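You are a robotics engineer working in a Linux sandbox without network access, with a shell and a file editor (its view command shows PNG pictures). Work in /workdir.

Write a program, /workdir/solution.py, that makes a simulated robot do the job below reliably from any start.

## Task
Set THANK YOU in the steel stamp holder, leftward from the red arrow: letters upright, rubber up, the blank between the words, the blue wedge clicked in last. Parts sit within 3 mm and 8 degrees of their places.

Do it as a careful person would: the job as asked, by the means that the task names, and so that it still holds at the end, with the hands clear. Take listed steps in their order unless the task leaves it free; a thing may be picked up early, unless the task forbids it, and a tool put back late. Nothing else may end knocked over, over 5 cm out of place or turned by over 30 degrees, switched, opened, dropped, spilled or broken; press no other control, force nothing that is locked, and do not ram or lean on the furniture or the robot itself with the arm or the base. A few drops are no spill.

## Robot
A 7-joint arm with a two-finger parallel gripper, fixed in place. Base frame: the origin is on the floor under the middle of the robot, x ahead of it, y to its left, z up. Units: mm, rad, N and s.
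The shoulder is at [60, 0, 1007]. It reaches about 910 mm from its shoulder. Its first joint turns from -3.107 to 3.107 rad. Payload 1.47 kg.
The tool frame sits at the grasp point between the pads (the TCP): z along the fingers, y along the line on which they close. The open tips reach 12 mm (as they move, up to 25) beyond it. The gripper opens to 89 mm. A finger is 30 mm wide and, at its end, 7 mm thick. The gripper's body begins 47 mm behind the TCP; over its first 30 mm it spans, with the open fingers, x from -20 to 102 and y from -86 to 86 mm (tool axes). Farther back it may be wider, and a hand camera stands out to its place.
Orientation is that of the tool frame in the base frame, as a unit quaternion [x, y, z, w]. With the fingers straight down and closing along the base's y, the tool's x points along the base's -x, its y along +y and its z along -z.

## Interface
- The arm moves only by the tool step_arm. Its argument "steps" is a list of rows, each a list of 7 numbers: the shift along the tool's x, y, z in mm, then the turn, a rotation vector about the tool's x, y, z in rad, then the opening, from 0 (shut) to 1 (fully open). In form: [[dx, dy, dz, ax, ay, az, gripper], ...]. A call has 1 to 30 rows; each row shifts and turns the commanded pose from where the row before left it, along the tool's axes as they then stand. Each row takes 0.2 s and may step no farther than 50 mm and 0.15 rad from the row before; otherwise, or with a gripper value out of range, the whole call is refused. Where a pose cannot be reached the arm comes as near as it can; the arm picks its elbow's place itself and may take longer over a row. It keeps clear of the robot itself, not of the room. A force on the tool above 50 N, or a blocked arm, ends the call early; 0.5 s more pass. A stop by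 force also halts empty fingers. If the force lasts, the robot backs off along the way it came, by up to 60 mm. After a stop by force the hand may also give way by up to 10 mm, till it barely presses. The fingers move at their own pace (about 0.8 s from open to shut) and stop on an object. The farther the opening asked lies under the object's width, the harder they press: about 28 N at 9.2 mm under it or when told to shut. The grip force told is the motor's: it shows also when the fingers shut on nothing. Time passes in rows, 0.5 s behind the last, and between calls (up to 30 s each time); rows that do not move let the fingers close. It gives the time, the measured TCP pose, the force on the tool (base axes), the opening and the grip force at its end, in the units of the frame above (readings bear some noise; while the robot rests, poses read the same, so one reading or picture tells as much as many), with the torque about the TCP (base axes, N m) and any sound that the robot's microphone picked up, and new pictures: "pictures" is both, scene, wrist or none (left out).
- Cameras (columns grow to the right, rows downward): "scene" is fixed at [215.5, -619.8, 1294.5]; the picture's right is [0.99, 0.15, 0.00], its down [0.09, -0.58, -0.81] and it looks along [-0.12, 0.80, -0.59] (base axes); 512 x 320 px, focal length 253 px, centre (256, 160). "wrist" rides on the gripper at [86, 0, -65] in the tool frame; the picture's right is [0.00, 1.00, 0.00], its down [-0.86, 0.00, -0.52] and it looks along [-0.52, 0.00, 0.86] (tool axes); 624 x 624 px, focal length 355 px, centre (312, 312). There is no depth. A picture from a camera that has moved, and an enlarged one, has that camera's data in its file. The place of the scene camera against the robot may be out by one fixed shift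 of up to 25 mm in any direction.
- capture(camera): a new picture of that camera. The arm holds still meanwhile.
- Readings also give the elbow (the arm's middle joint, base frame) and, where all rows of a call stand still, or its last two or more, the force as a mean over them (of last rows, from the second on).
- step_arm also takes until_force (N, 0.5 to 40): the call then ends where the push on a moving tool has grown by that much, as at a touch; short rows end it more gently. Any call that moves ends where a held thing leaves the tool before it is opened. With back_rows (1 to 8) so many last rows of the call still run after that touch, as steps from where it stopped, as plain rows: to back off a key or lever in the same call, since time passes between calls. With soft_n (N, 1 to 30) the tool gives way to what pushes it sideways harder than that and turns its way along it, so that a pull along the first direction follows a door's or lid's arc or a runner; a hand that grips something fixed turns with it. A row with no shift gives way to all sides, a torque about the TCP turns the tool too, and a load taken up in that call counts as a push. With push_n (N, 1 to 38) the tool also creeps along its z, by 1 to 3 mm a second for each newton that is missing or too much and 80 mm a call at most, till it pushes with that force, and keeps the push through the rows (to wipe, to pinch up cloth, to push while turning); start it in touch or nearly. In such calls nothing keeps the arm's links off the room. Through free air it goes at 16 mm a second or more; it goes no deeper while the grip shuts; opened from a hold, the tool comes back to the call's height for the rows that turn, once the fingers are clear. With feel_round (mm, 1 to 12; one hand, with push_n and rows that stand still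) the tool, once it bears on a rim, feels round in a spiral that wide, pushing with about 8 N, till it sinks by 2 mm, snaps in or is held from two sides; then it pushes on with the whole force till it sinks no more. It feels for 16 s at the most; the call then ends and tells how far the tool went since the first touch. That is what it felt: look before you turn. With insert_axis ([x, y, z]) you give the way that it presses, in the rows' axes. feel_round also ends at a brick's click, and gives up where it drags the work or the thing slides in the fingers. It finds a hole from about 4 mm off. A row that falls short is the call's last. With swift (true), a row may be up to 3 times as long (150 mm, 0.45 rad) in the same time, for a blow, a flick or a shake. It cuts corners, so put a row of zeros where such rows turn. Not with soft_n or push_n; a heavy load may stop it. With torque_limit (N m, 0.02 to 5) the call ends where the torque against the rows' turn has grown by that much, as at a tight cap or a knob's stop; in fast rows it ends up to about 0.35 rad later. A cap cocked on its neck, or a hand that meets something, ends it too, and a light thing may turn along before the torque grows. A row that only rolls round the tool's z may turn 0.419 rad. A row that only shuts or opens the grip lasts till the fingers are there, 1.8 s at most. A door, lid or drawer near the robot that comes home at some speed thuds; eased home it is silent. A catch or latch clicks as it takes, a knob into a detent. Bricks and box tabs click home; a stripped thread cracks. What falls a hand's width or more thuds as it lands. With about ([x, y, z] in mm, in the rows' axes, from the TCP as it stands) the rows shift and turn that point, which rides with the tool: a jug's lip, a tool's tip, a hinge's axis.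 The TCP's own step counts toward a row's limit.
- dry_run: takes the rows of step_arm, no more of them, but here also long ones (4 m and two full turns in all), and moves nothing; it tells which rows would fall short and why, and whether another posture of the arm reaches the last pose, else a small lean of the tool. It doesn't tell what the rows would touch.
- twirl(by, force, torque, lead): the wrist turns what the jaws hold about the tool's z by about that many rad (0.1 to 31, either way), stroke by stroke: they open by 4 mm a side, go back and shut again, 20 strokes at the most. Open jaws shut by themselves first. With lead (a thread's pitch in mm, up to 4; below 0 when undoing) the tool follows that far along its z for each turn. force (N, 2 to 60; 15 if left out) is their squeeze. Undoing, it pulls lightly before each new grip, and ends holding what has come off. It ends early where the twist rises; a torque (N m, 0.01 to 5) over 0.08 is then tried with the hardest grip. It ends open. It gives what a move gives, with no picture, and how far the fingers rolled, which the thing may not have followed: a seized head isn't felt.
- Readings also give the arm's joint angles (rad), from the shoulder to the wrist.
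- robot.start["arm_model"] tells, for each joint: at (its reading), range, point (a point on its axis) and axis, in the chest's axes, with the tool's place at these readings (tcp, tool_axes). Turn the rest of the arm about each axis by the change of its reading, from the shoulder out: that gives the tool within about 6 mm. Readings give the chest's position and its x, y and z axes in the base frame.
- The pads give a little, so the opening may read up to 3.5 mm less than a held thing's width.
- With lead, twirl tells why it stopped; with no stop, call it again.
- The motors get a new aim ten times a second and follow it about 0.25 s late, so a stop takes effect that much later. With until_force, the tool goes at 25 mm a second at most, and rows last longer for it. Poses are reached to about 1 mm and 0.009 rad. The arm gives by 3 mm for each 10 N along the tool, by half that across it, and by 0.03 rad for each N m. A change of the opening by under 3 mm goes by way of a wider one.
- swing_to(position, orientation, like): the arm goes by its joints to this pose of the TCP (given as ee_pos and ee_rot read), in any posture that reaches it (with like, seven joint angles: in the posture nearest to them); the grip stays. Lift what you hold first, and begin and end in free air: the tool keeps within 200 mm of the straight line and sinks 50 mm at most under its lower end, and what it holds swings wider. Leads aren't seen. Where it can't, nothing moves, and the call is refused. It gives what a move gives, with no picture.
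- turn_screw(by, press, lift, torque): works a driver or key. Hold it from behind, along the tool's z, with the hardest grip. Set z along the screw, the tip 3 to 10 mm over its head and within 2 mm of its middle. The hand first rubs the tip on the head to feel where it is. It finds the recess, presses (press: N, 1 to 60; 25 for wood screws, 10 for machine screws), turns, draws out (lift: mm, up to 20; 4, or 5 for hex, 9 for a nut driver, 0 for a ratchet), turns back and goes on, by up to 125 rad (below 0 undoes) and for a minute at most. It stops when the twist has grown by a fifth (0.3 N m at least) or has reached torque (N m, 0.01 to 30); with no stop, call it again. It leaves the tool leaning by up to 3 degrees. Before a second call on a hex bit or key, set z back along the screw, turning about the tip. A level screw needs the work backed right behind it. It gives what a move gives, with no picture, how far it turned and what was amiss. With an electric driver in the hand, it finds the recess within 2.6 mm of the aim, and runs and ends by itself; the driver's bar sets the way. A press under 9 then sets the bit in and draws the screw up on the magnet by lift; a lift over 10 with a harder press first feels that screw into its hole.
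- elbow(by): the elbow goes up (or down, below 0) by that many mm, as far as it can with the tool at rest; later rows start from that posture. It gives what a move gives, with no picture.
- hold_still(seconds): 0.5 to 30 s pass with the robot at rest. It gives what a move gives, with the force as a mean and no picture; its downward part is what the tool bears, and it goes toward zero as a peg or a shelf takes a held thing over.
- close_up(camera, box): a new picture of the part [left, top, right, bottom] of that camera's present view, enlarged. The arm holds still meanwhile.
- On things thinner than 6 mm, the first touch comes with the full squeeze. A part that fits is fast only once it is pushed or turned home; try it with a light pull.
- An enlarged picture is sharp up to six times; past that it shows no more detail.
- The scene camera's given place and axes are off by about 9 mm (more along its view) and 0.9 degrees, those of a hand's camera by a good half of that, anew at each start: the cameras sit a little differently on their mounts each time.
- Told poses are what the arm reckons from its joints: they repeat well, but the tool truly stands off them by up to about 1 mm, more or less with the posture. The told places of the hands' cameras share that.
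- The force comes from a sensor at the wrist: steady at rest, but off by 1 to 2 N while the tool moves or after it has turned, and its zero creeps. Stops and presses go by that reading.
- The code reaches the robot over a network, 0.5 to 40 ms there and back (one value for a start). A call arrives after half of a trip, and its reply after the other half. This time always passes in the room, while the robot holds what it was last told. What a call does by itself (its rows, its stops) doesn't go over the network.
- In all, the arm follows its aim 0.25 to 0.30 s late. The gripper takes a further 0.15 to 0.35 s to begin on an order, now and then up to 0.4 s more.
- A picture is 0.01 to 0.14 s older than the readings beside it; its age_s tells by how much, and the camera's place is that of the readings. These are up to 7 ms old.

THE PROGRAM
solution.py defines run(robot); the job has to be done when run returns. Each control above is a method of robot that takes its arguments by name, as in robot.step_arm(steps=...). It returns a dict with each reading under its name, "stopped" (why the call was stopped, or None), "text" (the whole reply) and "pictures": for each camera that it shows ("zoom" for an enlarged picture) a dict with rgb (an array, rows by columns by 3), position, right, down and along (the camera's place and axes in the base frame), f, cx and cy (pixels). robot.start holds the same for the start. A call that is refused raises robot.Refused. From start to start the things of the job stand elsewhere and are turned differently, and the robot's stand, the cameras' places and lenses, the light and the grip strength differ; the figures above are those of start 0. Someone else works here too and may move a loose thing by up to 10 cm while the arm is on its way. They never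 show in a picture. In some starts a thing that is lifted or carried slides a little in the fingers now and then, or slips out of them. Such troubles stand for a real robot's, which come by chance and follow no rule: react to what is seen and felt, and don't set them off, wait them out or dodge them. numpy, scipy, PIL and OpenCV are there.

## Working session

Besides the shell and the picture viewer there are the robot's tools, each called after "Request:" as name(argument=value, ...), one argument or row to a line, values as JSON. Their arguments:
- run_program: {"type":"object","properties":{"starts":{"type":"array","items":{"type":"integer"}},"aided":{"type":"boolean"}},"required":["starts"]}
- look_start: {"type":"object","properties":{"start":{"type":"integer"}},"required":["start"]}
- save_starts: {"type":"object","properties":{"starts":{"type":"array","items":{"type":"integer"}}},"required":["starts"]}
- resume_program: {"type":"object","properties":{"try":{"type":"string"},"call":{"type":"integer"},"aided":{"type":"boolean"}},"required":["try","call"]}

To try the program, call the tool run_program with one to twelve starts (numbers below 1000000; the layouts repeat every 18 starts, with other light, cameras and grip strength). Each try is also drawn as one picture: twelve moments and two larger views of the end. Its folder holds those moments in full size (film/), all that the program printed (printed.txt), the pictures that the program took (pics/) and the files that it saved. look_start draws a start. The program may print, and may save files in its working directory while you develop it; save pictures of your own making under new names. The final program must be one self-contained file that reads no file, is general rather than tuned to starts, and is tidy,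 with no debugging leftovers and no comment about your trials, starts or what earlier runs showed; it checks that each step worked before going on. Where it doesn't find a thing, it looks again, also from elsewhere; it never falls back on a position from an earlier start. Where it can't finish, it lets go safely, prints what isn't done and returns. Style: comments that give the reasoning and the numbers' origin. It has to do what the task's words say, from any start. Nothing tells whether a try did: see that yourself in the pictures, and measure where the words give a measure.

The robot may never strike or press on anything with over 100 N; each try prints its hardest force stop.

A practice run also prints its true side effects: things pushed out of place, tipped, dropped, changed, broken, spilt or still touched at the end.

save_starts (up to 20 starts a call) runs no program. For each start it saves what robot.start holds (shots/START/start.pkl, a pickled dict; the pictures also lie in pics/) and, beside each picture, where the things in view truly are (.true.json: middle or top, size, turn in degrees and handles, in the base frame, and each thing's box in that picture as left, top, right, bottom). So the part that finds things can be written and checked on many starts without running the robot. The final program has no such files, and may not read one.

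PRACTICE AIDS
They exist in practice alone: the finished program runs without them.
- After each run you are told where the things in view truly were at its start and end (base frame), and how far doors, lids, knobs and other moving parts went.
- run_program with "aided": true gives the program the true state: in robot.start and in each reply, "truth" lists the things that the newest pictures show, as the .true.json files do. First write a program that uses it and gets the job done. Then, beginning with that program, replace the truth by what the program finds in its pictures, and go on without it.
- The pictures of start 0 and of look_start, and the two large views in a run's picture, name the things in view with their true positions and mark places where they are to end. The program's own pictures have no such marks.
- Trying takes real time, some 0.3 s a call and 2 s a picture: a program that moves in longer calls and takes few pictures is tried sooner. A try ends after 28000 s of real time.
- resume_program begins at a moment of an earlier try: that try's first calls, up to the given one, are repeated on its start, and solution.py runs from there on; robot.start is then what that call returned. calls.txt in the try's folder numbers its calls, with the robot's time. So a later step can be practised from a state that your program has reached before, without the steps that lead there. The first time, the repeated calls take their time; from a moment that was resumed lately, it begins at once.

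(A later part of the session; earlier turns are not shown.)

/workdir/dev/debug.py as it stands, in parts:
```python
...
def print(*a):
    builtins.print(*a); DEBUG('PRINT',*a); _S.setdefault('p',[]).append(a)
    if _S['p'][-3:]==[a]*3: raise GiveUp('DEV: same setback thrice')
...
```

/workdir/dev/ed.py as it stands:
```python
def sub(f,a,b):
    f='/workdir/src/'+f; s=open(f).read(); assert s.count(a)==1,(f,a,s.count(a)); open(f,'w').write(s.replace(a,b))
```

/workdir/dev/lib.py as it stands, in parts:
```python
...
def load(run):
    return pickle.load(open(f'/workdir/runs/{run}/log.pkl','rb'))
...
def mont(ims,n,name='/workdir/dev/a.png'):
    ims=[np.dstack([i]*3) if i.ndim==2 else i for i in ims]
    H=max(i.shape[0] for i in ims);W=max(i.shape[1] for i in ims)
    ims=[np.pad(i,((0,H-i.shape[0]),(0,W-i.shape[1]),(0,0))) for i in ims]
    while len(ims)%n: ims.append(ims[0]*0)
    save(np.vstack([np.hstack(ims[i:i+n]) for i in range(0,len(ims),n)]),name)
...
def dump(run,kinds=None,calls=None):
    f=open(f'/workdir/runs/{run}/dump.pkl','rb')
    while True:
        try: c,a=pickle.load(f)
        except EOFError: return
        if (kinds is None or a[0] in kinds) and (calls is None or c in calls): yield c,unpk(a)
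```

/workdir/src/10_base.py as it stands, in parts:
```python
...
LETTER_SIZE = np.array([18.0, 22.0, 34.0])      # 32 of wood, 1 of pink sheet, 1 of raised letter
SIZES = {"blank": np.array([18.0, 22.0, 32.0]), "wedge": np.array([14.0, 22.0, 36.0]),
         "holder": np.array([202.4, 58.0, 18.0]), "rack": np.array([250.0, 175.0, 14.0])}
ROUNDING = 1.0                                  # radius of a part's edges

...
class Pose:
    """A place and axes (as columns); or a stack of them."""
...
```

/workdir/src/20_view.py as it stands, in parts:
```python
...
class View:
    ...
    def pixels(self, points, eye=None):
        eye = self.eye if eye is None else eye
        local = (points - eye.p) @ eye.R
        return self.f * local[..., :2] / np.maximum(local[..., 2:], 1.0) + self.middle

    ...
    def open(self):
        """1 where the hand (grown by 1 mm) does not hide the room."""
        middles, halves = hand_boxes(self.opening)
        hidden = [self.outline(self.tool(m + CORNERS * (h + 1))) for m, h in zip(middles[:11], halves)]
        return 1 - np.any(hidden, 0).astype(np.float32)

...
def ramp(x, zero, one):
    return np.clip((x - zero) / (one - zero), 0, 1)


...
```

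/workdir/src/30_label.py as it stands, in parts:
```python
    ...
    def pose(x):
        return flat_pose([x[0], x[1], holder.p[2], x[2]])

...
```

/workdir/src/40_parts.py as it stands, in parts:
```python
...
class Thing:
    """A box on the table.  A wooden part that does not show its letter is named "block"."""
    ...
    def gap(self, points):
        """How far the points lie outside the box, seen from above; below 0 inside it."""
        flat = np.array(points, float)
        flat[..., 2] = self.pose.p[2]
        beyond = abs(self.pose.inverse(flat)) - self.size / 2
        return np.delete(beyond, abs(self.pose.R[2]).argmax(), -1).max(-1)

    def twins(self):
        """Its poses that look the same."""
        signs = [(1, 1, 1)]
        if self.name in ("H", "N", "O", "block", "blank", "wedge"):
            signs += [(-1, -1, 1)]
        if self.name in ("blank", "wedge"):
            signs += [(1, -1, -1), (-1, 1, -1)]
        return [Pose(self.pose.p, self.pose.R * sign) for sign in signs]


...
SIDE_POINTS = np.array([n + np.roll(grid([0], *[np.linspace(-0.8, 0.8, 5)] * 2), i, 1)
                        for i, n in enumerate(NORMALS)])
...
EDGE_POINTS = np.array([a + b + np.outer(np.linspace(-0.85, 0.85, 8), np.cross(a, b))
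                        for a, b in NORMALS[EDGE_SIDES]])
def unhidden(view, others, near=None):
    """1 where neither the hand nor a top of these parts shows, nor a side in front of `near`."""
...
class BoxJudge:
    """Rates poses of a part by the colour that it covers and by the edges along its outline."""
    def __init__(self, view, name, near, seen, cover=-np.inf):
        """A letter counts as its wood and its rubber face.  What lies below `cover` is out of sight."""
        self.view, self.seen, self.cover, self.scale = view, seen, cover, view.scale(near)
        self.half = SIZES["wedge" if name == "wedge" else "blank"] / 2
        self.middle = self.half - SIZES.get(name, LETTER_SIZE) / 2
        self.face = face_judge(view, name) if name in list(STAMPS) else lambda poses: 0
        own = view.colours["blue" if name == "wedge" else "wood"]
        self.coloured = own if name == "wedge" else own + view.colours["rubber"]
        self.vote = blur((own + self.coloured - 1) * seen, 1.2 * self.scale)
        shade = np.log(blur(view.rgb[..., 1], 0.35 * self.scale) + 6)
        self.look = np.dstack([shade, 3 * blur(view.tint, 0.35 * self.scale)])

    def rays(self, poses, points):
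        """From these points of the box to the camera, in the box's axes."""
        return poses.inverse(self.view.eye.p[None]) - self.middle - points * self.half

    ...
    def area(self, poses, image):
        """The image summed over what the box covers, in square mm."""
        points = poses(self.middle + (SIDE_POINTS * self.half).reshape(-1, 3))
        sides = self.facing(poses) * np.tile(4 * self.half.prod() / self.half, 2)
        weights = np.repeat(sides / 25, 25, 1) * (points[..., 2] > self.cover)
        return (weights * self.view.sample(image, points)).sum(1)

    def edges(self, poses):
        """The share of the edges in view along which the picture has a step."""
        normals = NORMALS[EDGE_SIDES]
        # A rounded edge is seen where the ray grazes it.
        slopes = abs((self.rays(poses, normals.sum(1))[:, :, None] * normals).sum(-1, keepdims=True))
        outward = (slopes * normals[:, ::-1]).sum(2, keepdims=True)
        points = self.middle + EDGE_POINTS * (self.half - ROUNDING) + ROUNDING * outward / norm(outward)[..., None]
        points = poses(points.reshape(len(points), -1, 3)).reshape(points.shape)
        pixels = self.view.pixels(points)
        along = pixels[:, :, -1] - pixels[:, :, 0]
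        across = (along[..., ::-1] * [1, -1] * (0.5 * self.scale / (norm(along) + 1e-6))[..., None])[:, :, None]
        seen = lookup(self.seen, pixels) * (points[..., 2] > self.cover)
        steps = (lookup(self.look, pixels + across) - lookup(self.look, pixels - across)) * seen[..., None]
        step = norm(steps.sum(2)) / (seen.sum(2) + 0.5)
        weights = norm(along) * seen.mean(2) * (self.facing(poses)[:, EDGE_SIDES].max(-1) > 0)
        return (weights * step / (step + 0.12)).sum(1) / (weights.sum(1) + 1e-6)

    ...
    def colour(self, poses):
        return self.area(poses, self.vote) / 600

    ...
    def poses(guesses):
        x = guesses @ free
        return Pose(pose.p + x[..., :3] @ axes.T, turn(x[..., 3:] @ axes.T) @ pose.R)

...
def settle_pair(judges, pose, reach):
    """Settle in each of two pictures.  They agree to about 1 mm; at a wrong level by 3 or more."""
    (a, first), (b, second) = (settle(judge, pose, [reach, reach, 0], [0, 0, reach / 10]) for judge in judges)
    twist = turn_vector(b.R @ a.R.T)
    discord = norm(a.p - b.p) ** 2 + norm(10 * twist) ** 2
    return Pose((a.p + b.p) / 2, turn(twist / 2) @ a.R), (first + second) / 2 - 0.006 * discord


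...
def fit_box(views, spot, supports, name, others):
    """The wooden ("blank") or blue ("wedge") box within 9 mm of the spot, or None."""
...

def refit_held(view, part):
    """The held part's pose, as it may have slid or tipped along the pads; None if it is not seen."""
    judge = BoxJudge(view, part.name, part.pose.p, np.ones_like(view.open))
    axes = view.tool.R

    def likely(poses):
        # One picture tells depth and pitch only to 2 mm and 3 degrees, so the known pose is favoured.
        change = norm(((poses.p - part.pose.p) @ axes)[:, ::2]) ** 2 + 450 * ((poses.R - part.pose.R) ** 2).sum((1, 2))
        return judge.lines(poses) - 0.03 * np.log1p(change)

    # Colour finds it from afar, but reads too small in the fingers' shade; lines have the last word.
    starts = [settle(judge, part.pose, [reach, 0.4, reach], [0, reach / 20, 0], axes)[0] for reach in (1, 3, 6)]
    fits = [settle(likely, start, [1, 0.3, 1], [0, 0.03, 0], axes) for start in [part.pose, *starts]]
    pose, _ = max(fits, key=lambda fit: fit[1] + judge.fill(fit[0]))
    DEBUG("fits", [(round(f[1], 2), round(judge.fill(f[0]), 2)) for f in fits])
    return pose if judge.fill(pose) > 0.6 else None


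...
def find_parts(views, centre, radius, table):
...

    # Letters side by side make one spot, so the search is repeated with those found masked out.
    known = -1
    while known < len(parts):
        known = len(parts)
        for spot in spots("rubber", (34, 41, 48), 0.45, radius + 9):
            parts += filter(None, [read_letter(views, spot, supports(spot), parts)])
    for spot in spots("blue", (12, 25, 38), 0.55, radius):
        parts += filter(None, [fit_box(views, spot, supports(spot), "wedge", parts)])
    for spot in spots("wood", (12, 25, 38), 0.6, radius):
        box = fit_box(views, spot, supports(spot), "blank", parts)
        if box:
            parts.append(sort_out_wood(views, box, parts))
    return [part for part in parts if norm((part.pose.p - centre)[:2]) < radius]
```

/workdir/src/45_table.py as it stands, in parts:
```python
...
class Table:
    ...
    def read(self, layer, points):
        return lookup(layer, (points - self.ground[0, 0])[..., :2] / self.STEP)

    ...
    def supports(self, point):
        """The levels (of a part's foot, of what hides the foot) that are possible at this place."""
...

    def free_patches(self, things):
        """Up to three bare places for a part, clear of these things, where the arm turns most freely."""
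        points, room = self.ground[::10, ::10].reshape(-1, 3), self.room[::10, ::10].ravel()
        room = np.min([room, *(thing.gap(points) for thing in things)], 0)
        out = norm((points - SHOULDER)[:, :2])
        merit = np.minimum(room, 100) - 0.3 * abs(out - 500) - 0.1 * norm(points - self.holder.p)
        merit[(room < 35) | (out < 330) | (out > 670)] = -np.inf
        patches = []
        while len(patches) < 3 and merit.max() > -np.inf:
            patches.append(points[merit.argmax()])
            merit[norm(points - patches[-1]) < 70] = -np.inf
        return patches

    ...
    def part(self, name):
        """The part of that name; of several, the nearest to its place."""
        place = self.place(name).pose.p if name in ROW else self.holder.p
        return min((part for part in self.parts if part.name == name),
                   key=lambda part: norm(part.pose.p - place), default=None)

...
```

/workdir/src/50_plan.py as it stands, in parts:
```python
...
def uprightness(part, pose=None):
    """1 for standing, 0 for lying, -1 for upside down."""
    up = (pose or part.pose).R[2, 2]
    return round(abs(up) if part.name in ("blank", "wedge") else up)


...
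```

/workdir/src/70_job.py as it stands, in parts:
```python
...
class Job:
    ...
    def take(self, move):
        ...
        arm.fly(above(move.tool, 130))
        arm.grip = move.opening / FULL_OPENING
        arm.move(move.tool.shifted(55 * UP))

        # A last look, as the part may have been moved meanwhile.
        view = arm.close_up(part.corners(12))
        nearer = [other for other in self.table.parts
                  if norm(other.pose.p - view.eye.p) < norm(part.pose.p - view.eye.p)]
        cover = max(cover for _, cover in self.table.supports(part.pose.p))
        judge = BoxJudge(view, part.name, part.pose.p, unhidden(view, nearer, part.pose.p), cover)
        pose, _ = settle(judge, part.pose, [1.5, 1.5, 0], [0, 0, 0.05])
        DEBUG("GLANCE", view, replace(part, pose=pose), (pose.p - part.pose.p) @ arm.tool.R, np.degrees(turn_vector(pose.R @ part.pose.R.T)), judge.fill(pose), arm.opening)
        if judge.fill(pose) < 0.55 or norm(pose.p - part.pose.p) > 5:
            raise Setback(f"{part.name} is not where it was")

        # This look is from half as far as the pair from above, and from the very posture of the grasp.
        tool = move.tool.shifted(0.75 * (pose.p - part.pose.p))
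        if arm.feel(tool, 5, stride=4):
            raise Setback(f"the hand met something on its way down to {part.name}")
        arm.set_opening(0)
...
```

View /workdir/dev/a.png

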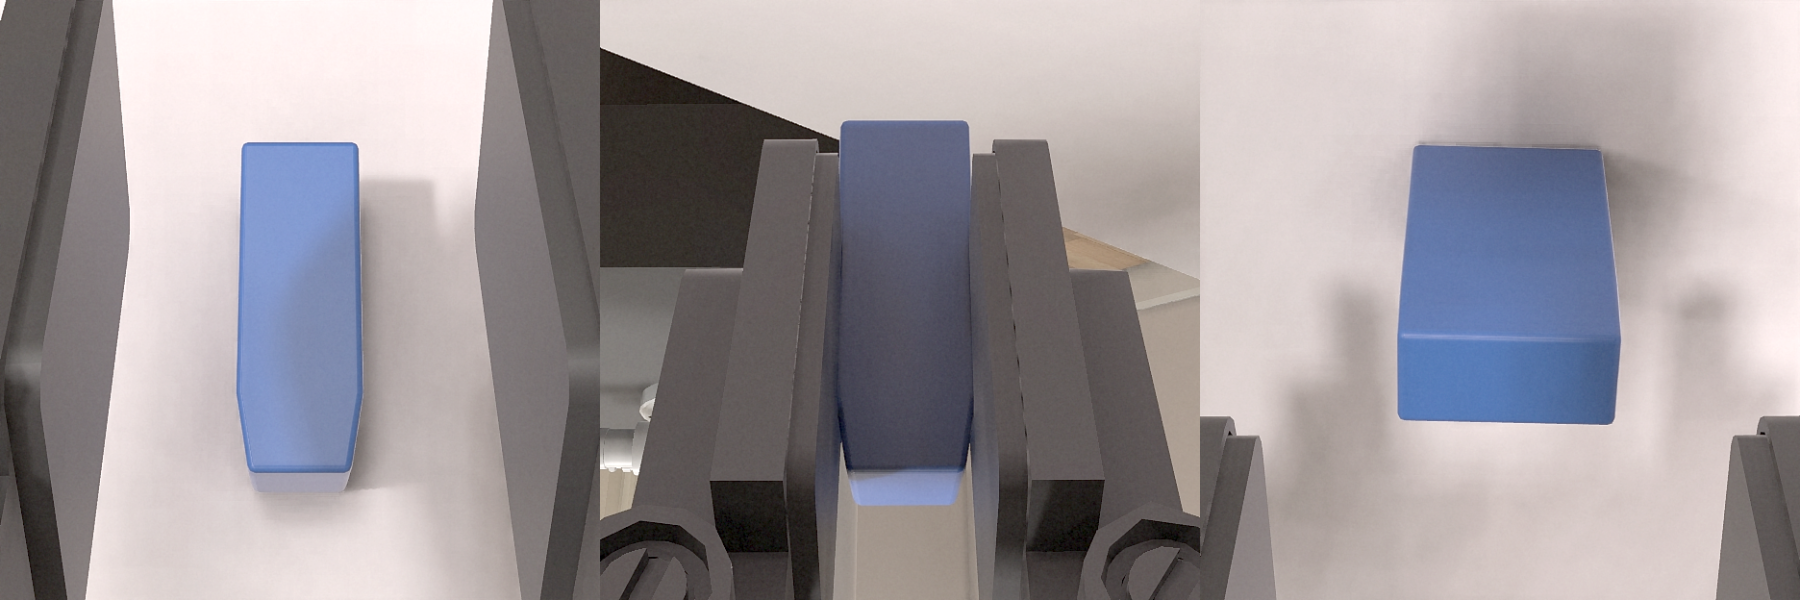

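```bash
cd /workdir && sed -n 60,100p dev/lib.py; cat dev/t13.py; python3 - <<'EOF'
import glob,json
for s in range(18):
    out=set()
    for f in glob.glob(f'/workdir/shots/{s}/pics/*.true.json'):
        d=json.load(open(f))
        d=d if isinstance(d,list) else d.get('things',d)
        for t in d:
            if ('block' in t['name'] or 'wedge' in t['name']) and t.get('tilt',0)>5: out.add((t['name'],t['tilt']))
    print(s,out)
EOF
```

```text
        if x[0]=='View': return View(dict(x[1],rgb=cv2.imdecode(x[1]['rgb'],1)),unpk(x[2]),x[3],unpk(x[4]),x[5])
        if x[0]=='Table':
            t=Table(unpk(x[1])); t.rack=unpk(x[2]); t.parts=unpk(x[3]); return t
    return x
def dump(run,kinds=None,calls=None):
    f=open(f'/workdir/runs/{run}/dump.pkl','rb')
    while True:
        try: c,a=pickle.load(f)
        except EOFError: return
        if (kinds is None or a[0] in kinds) and (calls is None or c in calls): yield c,unpk(a)
exec(open('/workdir/dev/lib.py').read())
# re-run find_parts on dumped pairs
calls=set()
for a in sys.argv[2:]: calls|=set(range(*map(int,a.split('-')))) if '-' in a else {int(a)}
sh=lambda x:f'{x.name}{x.pose.p.round(1)}y{np.degrees(bearing(x.pose.R[:,0])):.0f}u{x.pose.R[2,2]:.2f}'
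ims=[]
for c,a in dump(sys.argv[1],['PAIR'],calls or None):
    t0=time.time(); P=find_parts(a[1],a[2],LOOK_RADIUS,a[4])
    print(c,'NEW',*map(sh,P),round(time.time()-t0,1)); print(c,'OLD',*map(sh,a[3]))
    ims+=[draw(v,P) for v in a[1]]
mont(ims[:6],2)
0 set()
1 set()
2 set()
3 {('letter h block', 90)}
4 set()
5 set()
6 {('blue wedge', 90)}
7 {('letter h block', 90)}
8 {('letter t block', 90)}
9 set()
10 set()
11 set()
12 set()
13 {('letter y block', 90)}
14 set()
15 set()
16 set()
17 set()
```

```bash
cd /workdir && cp -r src /tmp/src_019 && cat dev/ed.py && python3 - <<'EOF'
exec(open('dev/ed.py').read())
sub('40_parts.py','''        self.middle = self.half - SIZES.get(name, LETTER_SIZE) / 2
''','''        self.middle = self.half - SIZES.get(name, LETTER_SIZE) / 2
        self.taper = TAPER * (name == "wedge")
''')
sub('40_parts.py','''    def rays(self, poses, points):''','''    def shaped(self, points):
        """Points of the plain box, drawn in where the wedge's foot tapers."""
        return self.middle + points * (1 - np.multiply.outer(ramp(points[..., 2], -10, -18), [self.taper, 0, 0]))

    def rays(self, poses, points):''')
sub('40_parts.py','''poses(self.middle + (SIDE_POINTS * self.half).reshape(-1, 3))''','''poses(self.shaped(SIDE_POINTS * self.half).reshape(-1, 3))''')
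sub('40_parts.py','''points = self.middle + EDGE_POINTS * (self.half - ROUNDING) + ROUNDING''','''points = self.shaped(EDGE_POINTS * (self.half - ROUNDING)) + ROUNDING''')
sub('10_base.py','''ROUNDING = 1.0 ''','''TAPER = 0.18                                    # the wedge's lowest 8 mm narrow from 14 to 11.5
ROUNDING = 1.0 ''')
EOF
cat > dev/t17.py <<'EOF'
exec(open('/workdir/dev/lib.py').read())
DEBUG=lambda *a:None
for run in sys.argv[1:]:
  for c,a in dump(run,['PAIR']):
    for w in a[3]:
        if w.name!='wedge': continue
        table=a[4]; others=[p for p in a[3] if p is not w]
        cover=max(cv for _,cv in table.supports(w.pose.p))
        J=[BoxJudge(v,'wedge',w.pose.p,unhidden(v,others,w.pose.p),cover) for v in a[1]]
        out=[]
        for s in ([1,1,1],[1,-1,-1]):
            p,r=settle_pair(J,Pose(w.pose.p,w.pose.R*s),1.0)
            out.append((r,p,np.mean([j.edges(p[None])[0] for j in J]),np.mean([j.colour(p[None])[0] for j in J])))
        out.sort(key=lambda o:-o[0])
        print(run,c,w.pose.p.round(0),'vert axis',abs(w.pose.R[2]).argmax(),'z->',out[0][1].R[:,2].round(1),'d=%.3f'%(out[0][0]-out[1][0]),'e %.3f c %.3f'%(out[0][2]-out[1][2],out[0][3]-out[1][3]))
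EOF
ls runs/*/dump.pkl; python3 dev/t17.py 019_start0 018_start6 017_start6 017_start0
```

```text
def sub(f,a,b):
    f='/workdir/src/'+f; s=open(f).read(); assert s.count(a)==1,(f,a,s.count(a)); open(f,'w').write(s.replace(a,b))
runs/012_start6/dump.pkl
runs/013_start6/dump.pkl
runs/014_start6/dump.pkl
runs/015_start6/dump.pkl
runs/015_start7/dump.pkl
runs/016_start6/dump.pkl
runs/016_start7/dump.pkl
runs/017_start0/dump.pkl
runs/017_start6/dump.pkl
runs/018_start6/dump.pkl
runs/019_start0/dump.pkl
019_start0 31 [641.  59. 778.] vert axis 2 z-> [0. 0. 1.] d=0.036 e 0.063 c -0.019
019_start0 47 [641.  59. 778.] vert axis 2 z-> [0. 0. 1.] d=0.034 e 0.060 c -0.021
019_start0 67 [131. 502. 771.] vert axis 1 z-> [ 0.  1. -0.] d=0.022 e 0.021 c 0.005
019_start0 75 [131. 502. 771.] vert axis 1 z-> [ 0.  1. -0.] d=0.021 e 0.019 c 0.005
019_start0 95 [131. 501. 778.] vert axis 2 z-> [ 0.  0. -1.] d=0.105 e 0.141 c 0.045
019_start0 103 [131. 501. 778.] vert axis 2 z-> [ 0.  0. -1.] d=0.102 e 0.148 c 0.045
019_start0 133 [191. 560. 778.] vert axis 2 z-> [ 0.  0. -1.] d=0.103 e 0.105 c 0.050
019_start0 151 [191. 560. 778.] vert axis 2 z-> [ 0.  0. -1.] d=0.101 e 0.091 c 0.046
019_start0 183 [171. 480. 778.] vert axis 2 z-> [ 0.  0. -1.] d=0.105 e 0.161 c 0.045
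019_start0 201 [171. 481. 778.] vert axis 2 z-> [ 0.  0. -1.] d=0.108 e 0.183 c 0.048
019_start0 231 [230. 381. 778.] vert axis 2 z-> [ 0.  0. -1.] d=0.103 e 0.163 c 0.047
018_start6 31 [817. 127. 766.] vert axis 0 z-> [ 0.7 -0.7 -0. ] d=0.006 e 0.001 c 0.001
018_start6 43 [816. 127. 766.] vert axis 0 z-> [ 0.7 -0.7 -0. ] d=0.006 e 0.005 c -0.001
018_start6 77 [378. 508. 766.] vert axis 0 z-> [-0. -1. -0.] d=0.003 e 0.002 c 0.001
018_start6 97 [412. 342. 777.] vert axis 2 z-> [0. 0. 1.] d=0.054 e 0.073 c 0.002
018_start6 105 [411. 342. 777.] vert axis 2 z-> [0. 0. 1.] d=0.054 e 0.075 c 0.003
018_start6 129 [434. 479. 783.] vert axis 2 z-> [0. 0. 1.] d=0.050 e 0.078 c -0.023
017_start6 69 [816. 126. 766.] vert axis 0 z-> [ 0.7 -0.7 -0. ] d=0.004 e -0.005 c -0.001
017_start6 165 [817. 127. 766.] vert axis 0 z-> [ 0.7 -0.7 -0. ] d=0.004 e 0.001 c 0.002
017_start6 344 [817. 128. 766.] vert axis 0 z-> [ 0.8 -0.7 -0. ] d=0.003 e -0.027 c -0.000
017_start6 378 [383. 507. 766.] vert axis 0 z-> [-0.1 -1.  -0. ] d=0.006 e 0.004 c 0.002
017_start6 398 [393. 361. 777.] vert axis 2 z-> [0. 0. 1.] d=0.043 e 0.091 c -0.012
017_start6 406 [393. 362. 777.] vert axis 2 z-> [0. 0. 1.] d=0.049 e 0.116 c -0.009
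017_start6 439 [416. 365. 777.] vert axis 2 z-> [0. 0. 1.] d=0.034 e 0.047 c -0.012
017_start6 447 [415. 365. 777.] vert axis 2 z-> [0. 0. 1.] d=0.026 e 0.041 c -0.020
017_start6 478 [434. 478. 783.] vert axis 2 z-> [0. 0. 1.] d=0.055 e 0.060 c -0.027
017_start0 37 [641.  59. 778.] vert axis 2 z-> [0. 0. 1.] d=0.041 e 0.083 c -0.021
017_start0 340 [641.  59. 778.] vert axis 2 z-> [0. 0. 1.] d=0.040 e 0.079 c -0.022
017_start0 371 [292. 478. 784.] vert axis 2 z-> [0. 0. 1.] d=0.071 e 0.109 c -0.022
```

```bash
cd /workdir && cat > dev/t16.py <<'EOF'
exec(open('/workdir/dev/lib.py').read())
ims=[]
for run,c0,z in (('019_start0',67,[0,1,0]),('018_start6',43,[.7,-.7,0]),('018_start6',77,[0,-1,0])):
  for c,a in dump(run,['PAIR'],{c0}):
    w=[p for p in a[3] if p.name=='wedge'][0]
    for v in a[1]:
        im=np.ascontiguousarray(np.clip((v.rgb/255)**0.6*280,0,255).astype(np.uint8))
        cv2.circle(im,tuple(v.pixels(w.pose.p+25*np.array(z)).astype(int).tolist()),3,(255,0,0),-1)
        x,y=v.pixels(w.pose.p).astype(int)
        ims.append(cv2.resize(im[y-100:y+100,x-100:x+100],(440,440),interpolation=cv2.INTER_CUBIC))
mont(ims[::2]+ims[1::2],3)
EOF
python3 dev/t16.py
```

```text
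(no output)
```

View /workdir/dev/a.png

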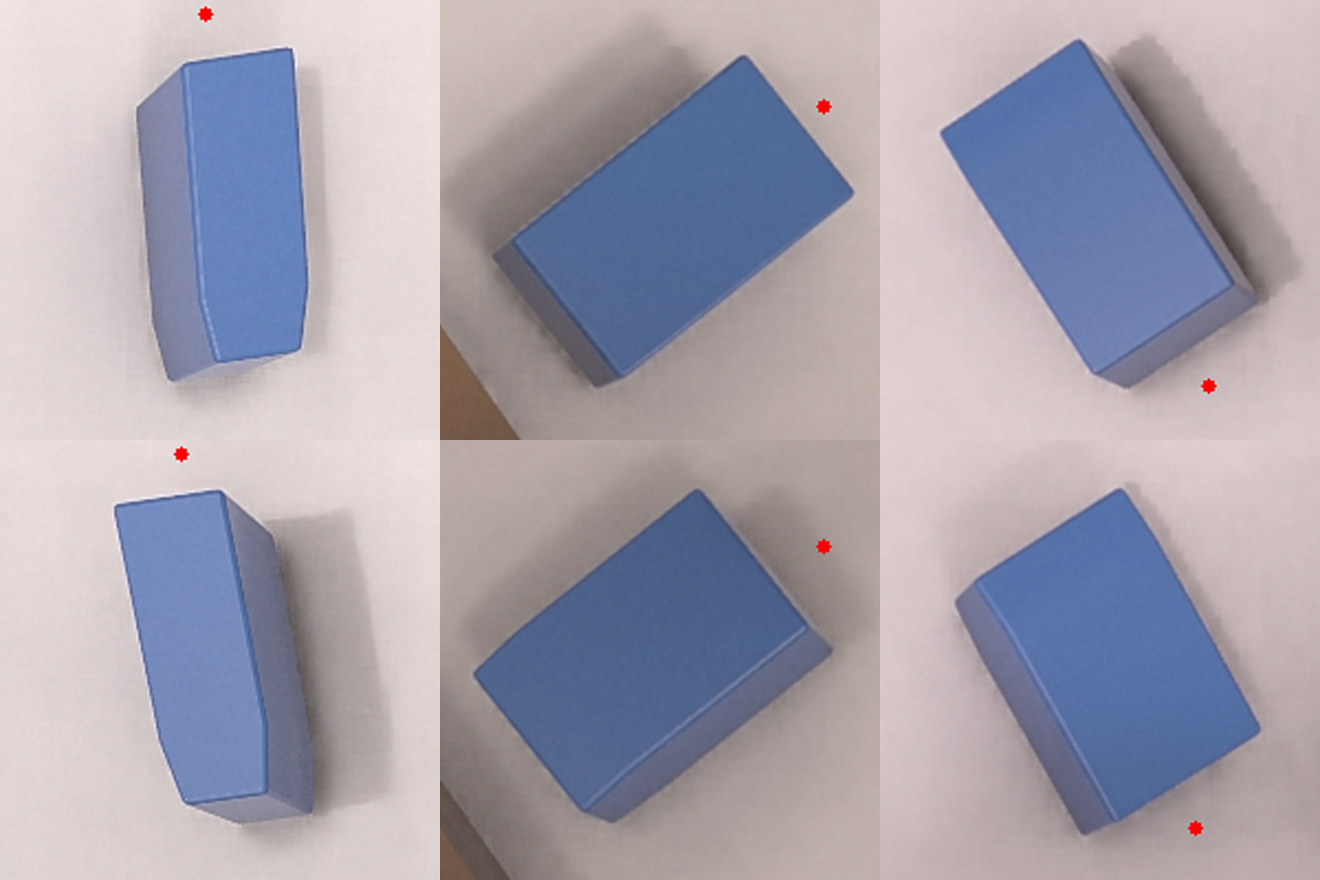

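```bash
cd /workdir && cat > dev/t16.py <<'EOF'
exec(open('/workdir/dev/lib.py').read())
ims=[]
for run in ('016_start7','017_start0','017_start6'):
  for c,a in dump(run,['GLANCE','HAND']):
    v,t=a[1],a[2]
    if t.name not in('block','blank'): continue
    print(run,c,a[0],t.name)
    im=np.clip((v.rgb/255)**0.7*290,0,255).astype(np.uint8)
    ims.append(cv2.resize(im,(520,520)))
mont(ims[:6],3)
EOF
python3 dev/t16.py
```

```text
016_start7 110 GLANCE block
016_start7 118 HAND block
016_start7 284 GLANCE blank
016_start7 292 HAND blank
017_start0 225 GLANCE blank
017_start0 233 HAND blank
017_start6 224 GLANCE blank
017_start6 233 HAND blank
```

View /workdir/dev/a.png

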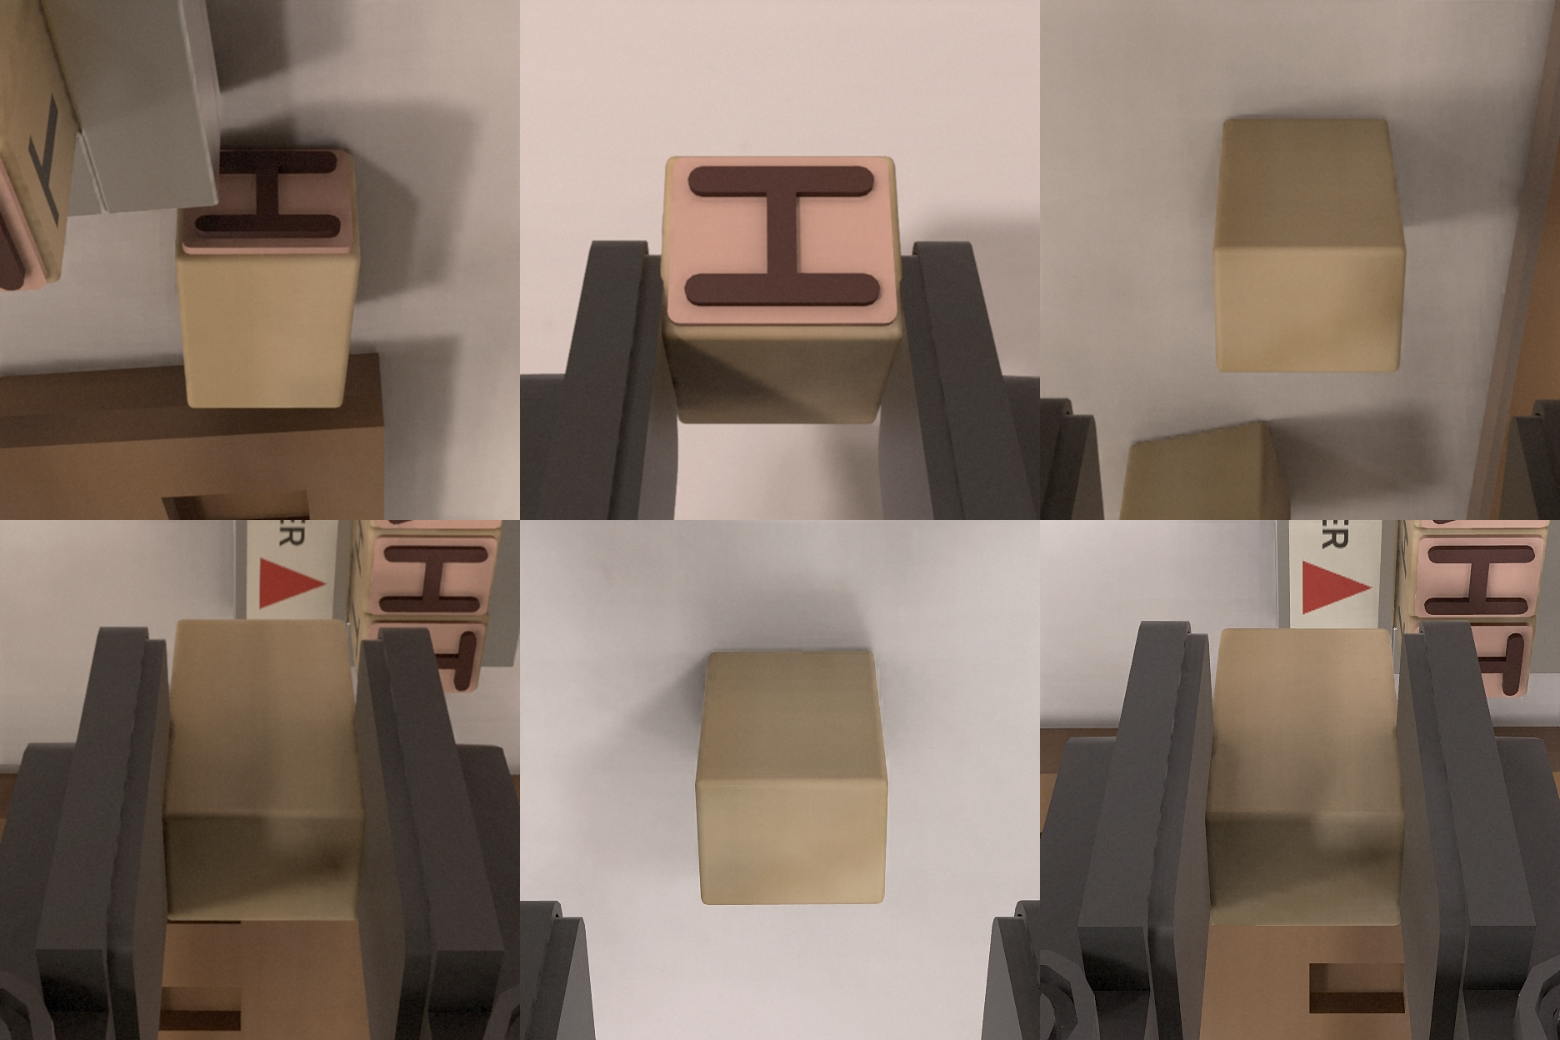

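```bash
cd /workdir && python3 - <<'EOF'
exec(open('dev/ed.py').read())
sub('40_parts.py','''        if self.name in ("blank", "wedge"):
            signs +=''','''        if self.name == "blank":
            signs +=''')
sub('40_parts.py','''def refit_held(view, part):''','''def sort_out_wedge(views, box, others, table):
    """Turn the wedge's z away from its tapered foot: on its head it would not click in."""
    judges = [BoxJudge(view, "wedge", box.pose.p, unhidden(view, others, box.pose.p), table.cover(box.pose.p))
              for view in views]
    fits = [settle_pair(judges, Pose(box.pose.p, box.pose.R * sign), 1.0) for sign in ([1, 1, 1], [1, -1, -1])]
    # The right way wins by 0.02 or more, but on the wide side by 0.005: there what was known counts too.
    known = table.part("wedge")
    hint = known.pose.R[:, 2] * (box.gap(known.pose.p) < 0) if known else np.zeros(3)
    DEBUG("foot", [(f[0].R[:, 2], round(f[1], 3)) for f in fits])
    return Thing("wedge", max(fits, key=lambda fit: fit[1] + 0.005 * hint @ fit[0].R[:, 2])[0])


def refit_held(view, part):''')
sub('40_parts.py','''        parts += filter(None, [fit_box(views, spot, supports(spot), "wedge", parts)])
''','''        box = fit_box(views, spot, supports(spot), "wedge", parts)
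        if box:
            parts.append(sort_out_wedge(views, box, parts, table))
''')
sub('45_table.py','''    def free_patches(self, things):''','''    def cover(self, point):
        """The level below which a part at this place may be out of sight."""
        return max(cover for _, cover in self.supports(point))

    def free_patches(self, things):''')
sub('70_job.py','''        cover = max(cover for _, cover in self.table.supports(part.pose.p))
        judge = BoxJudge(view, part.name, part.pose.p, unhidden(view, nearer, part.pose.p), cover)
''','''        judge = BoxJudge(view, part.name, part.pose.p, unhidden(view, nearer, part.pose.p),
                         self.table.cover(part.pose.p))
''')
sub('50_plan.py','''abs(up) if part.name in ("blank", "wedge") else up''','''abs(up) if part.name == "blank" else up''')
EOF
cat src/*.py dev/debug.py > solution.py; sed -i 's/\\|\\] rack"/\\|\\] rack\\|\\] foot"/' dev/log.sh; tail -3 runs/019_start0/calls.txt; head -3 runs/019_start0/calls.txt; python3 dev/t13.py 019_start0 47 67 95 | grep -v "^  "
```

```text
566 902.5 s close_up
567 904.2 s swing_to
568 904.2 s close_up
1 3.8 s swing_to
2 3.8 s capture
3 6.0 s swing_to
47 NEW wedge[640.4  59.4 778. ]y13u1.00 1.1
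47 OLD wedge[640.6  59.4 778. ]y13u1.00
67 NEW wedge[130.8 501.6 771. ]y-0u-0.00 1.1
67 OLD wedge[130.8 501.6 771. ]y-0u0.00
95 NEW wedge[130.7 501.2 778. ]y-0u-1.00 1.1
95 OLD wedge[130.8 501.1 778. ]y1u1.00
```

Request:
resume_program(
  try="019_start0",
  call=568,
  aided=true,
)

```text
start 0: the program ran to its end; ended at 1249 s after 206 calls; force stops 0; side effects: none; picture: runs/020_start0/film.png
truly, at the start (base frame, mm): letter t block middle [514.0, 37.0, 777.0], turned 134.0 degrees; letter h block middle [594.0, -19.0, 777.0], turned -66.0 degrees; letter a block middle [452.0, 71.0, 777.0], turned 176.0 degrees; letter n block middle [581.0, 33.0, 777.0], turned 76.0 degrees; letter k block middle [599.0, 238.0, 785.0], turned -45.0 degrees; blank stamp block middle [282.0, 323.0, 776.0], turned 116.0 degrees; letter y block middle [310.0, 241.0, 777.0], turned 154.0 degrees; letter o block middle [497.0, 340.0, 785.0], turned -45.0 degrees; letter u block middle [417.0, 121.0, 777.0], turned -79.0 degrees; blue wedge middle [640.0, 59.0, 778.0], turned -167.0 degrees; letter f block middle [410.0, 252.0, 785.0], turned -45.0 degrees
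truly, at the end (base frame, mm): letter t block middle [407.0, 364.0, 783.0], turned -45.0 degrees; letter h block middle [394.0, 377.0, 783.0], turned -45.0 degrees; letter a block middle [381.0, 389.0, 783.0], turned -45.0 degrees; letter n block middle [368.0, 402.0, 783.0], turned 135.0 degrees; letter k block middle [355.0, 415.0, 783.0], turned -45.0 degrees; blank stamp block middle [343.0, 427.0, 782.0], turned -45.0 degrees; letter y block middle [330.0, 440.0, 783.0], turned -45.0 degrees; letter o block middle [317.0, 453.0, 783.0], turned 136.0 degrees; letter u block middle [304.0, 465.0, 783.0], turned -44.0 degrees; blue wedge middle [291.0, 478.0, 784.0], turned 134.0 degrees; steel stamp holder middle [346.0, 417.0, 769.0], turned -45.0 degrees; letter f block middle [410.0, 252.0, 785.0], turned -45.0 degrees; letter l block middle [531.0, 306.0, 785.0], turned -45.0 degrees; letter e block middle [521.0, 228.0, 785.0], turned -45.0 degrees; letter stamp rack middle [521.0, 228.0, 767.0], turned -45.0 degrees; bread tile middle [551.0, 563.0, 762.0], turned -46.0 degrees
truly, parts that move: inner tile bottom flap turns from 180 (shut) to 0 (open) degrees: 12.1 at the start, 12.1 to 12.1 on the way, 12.1 at the end; inner tile left flap turns from 180 (shut) to 0 (open) degrees: 16.1 at the start, 16.1 to 16.1 on the way, 16.1 at the end; outer tile bottom flap turns from 180 (shut) to 0 (open) degrees: 10.1 at the start, 10.1 to 10.1 on the way, 10.1 at the end
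THANK YOU is set and the wedge has clicked in.
```

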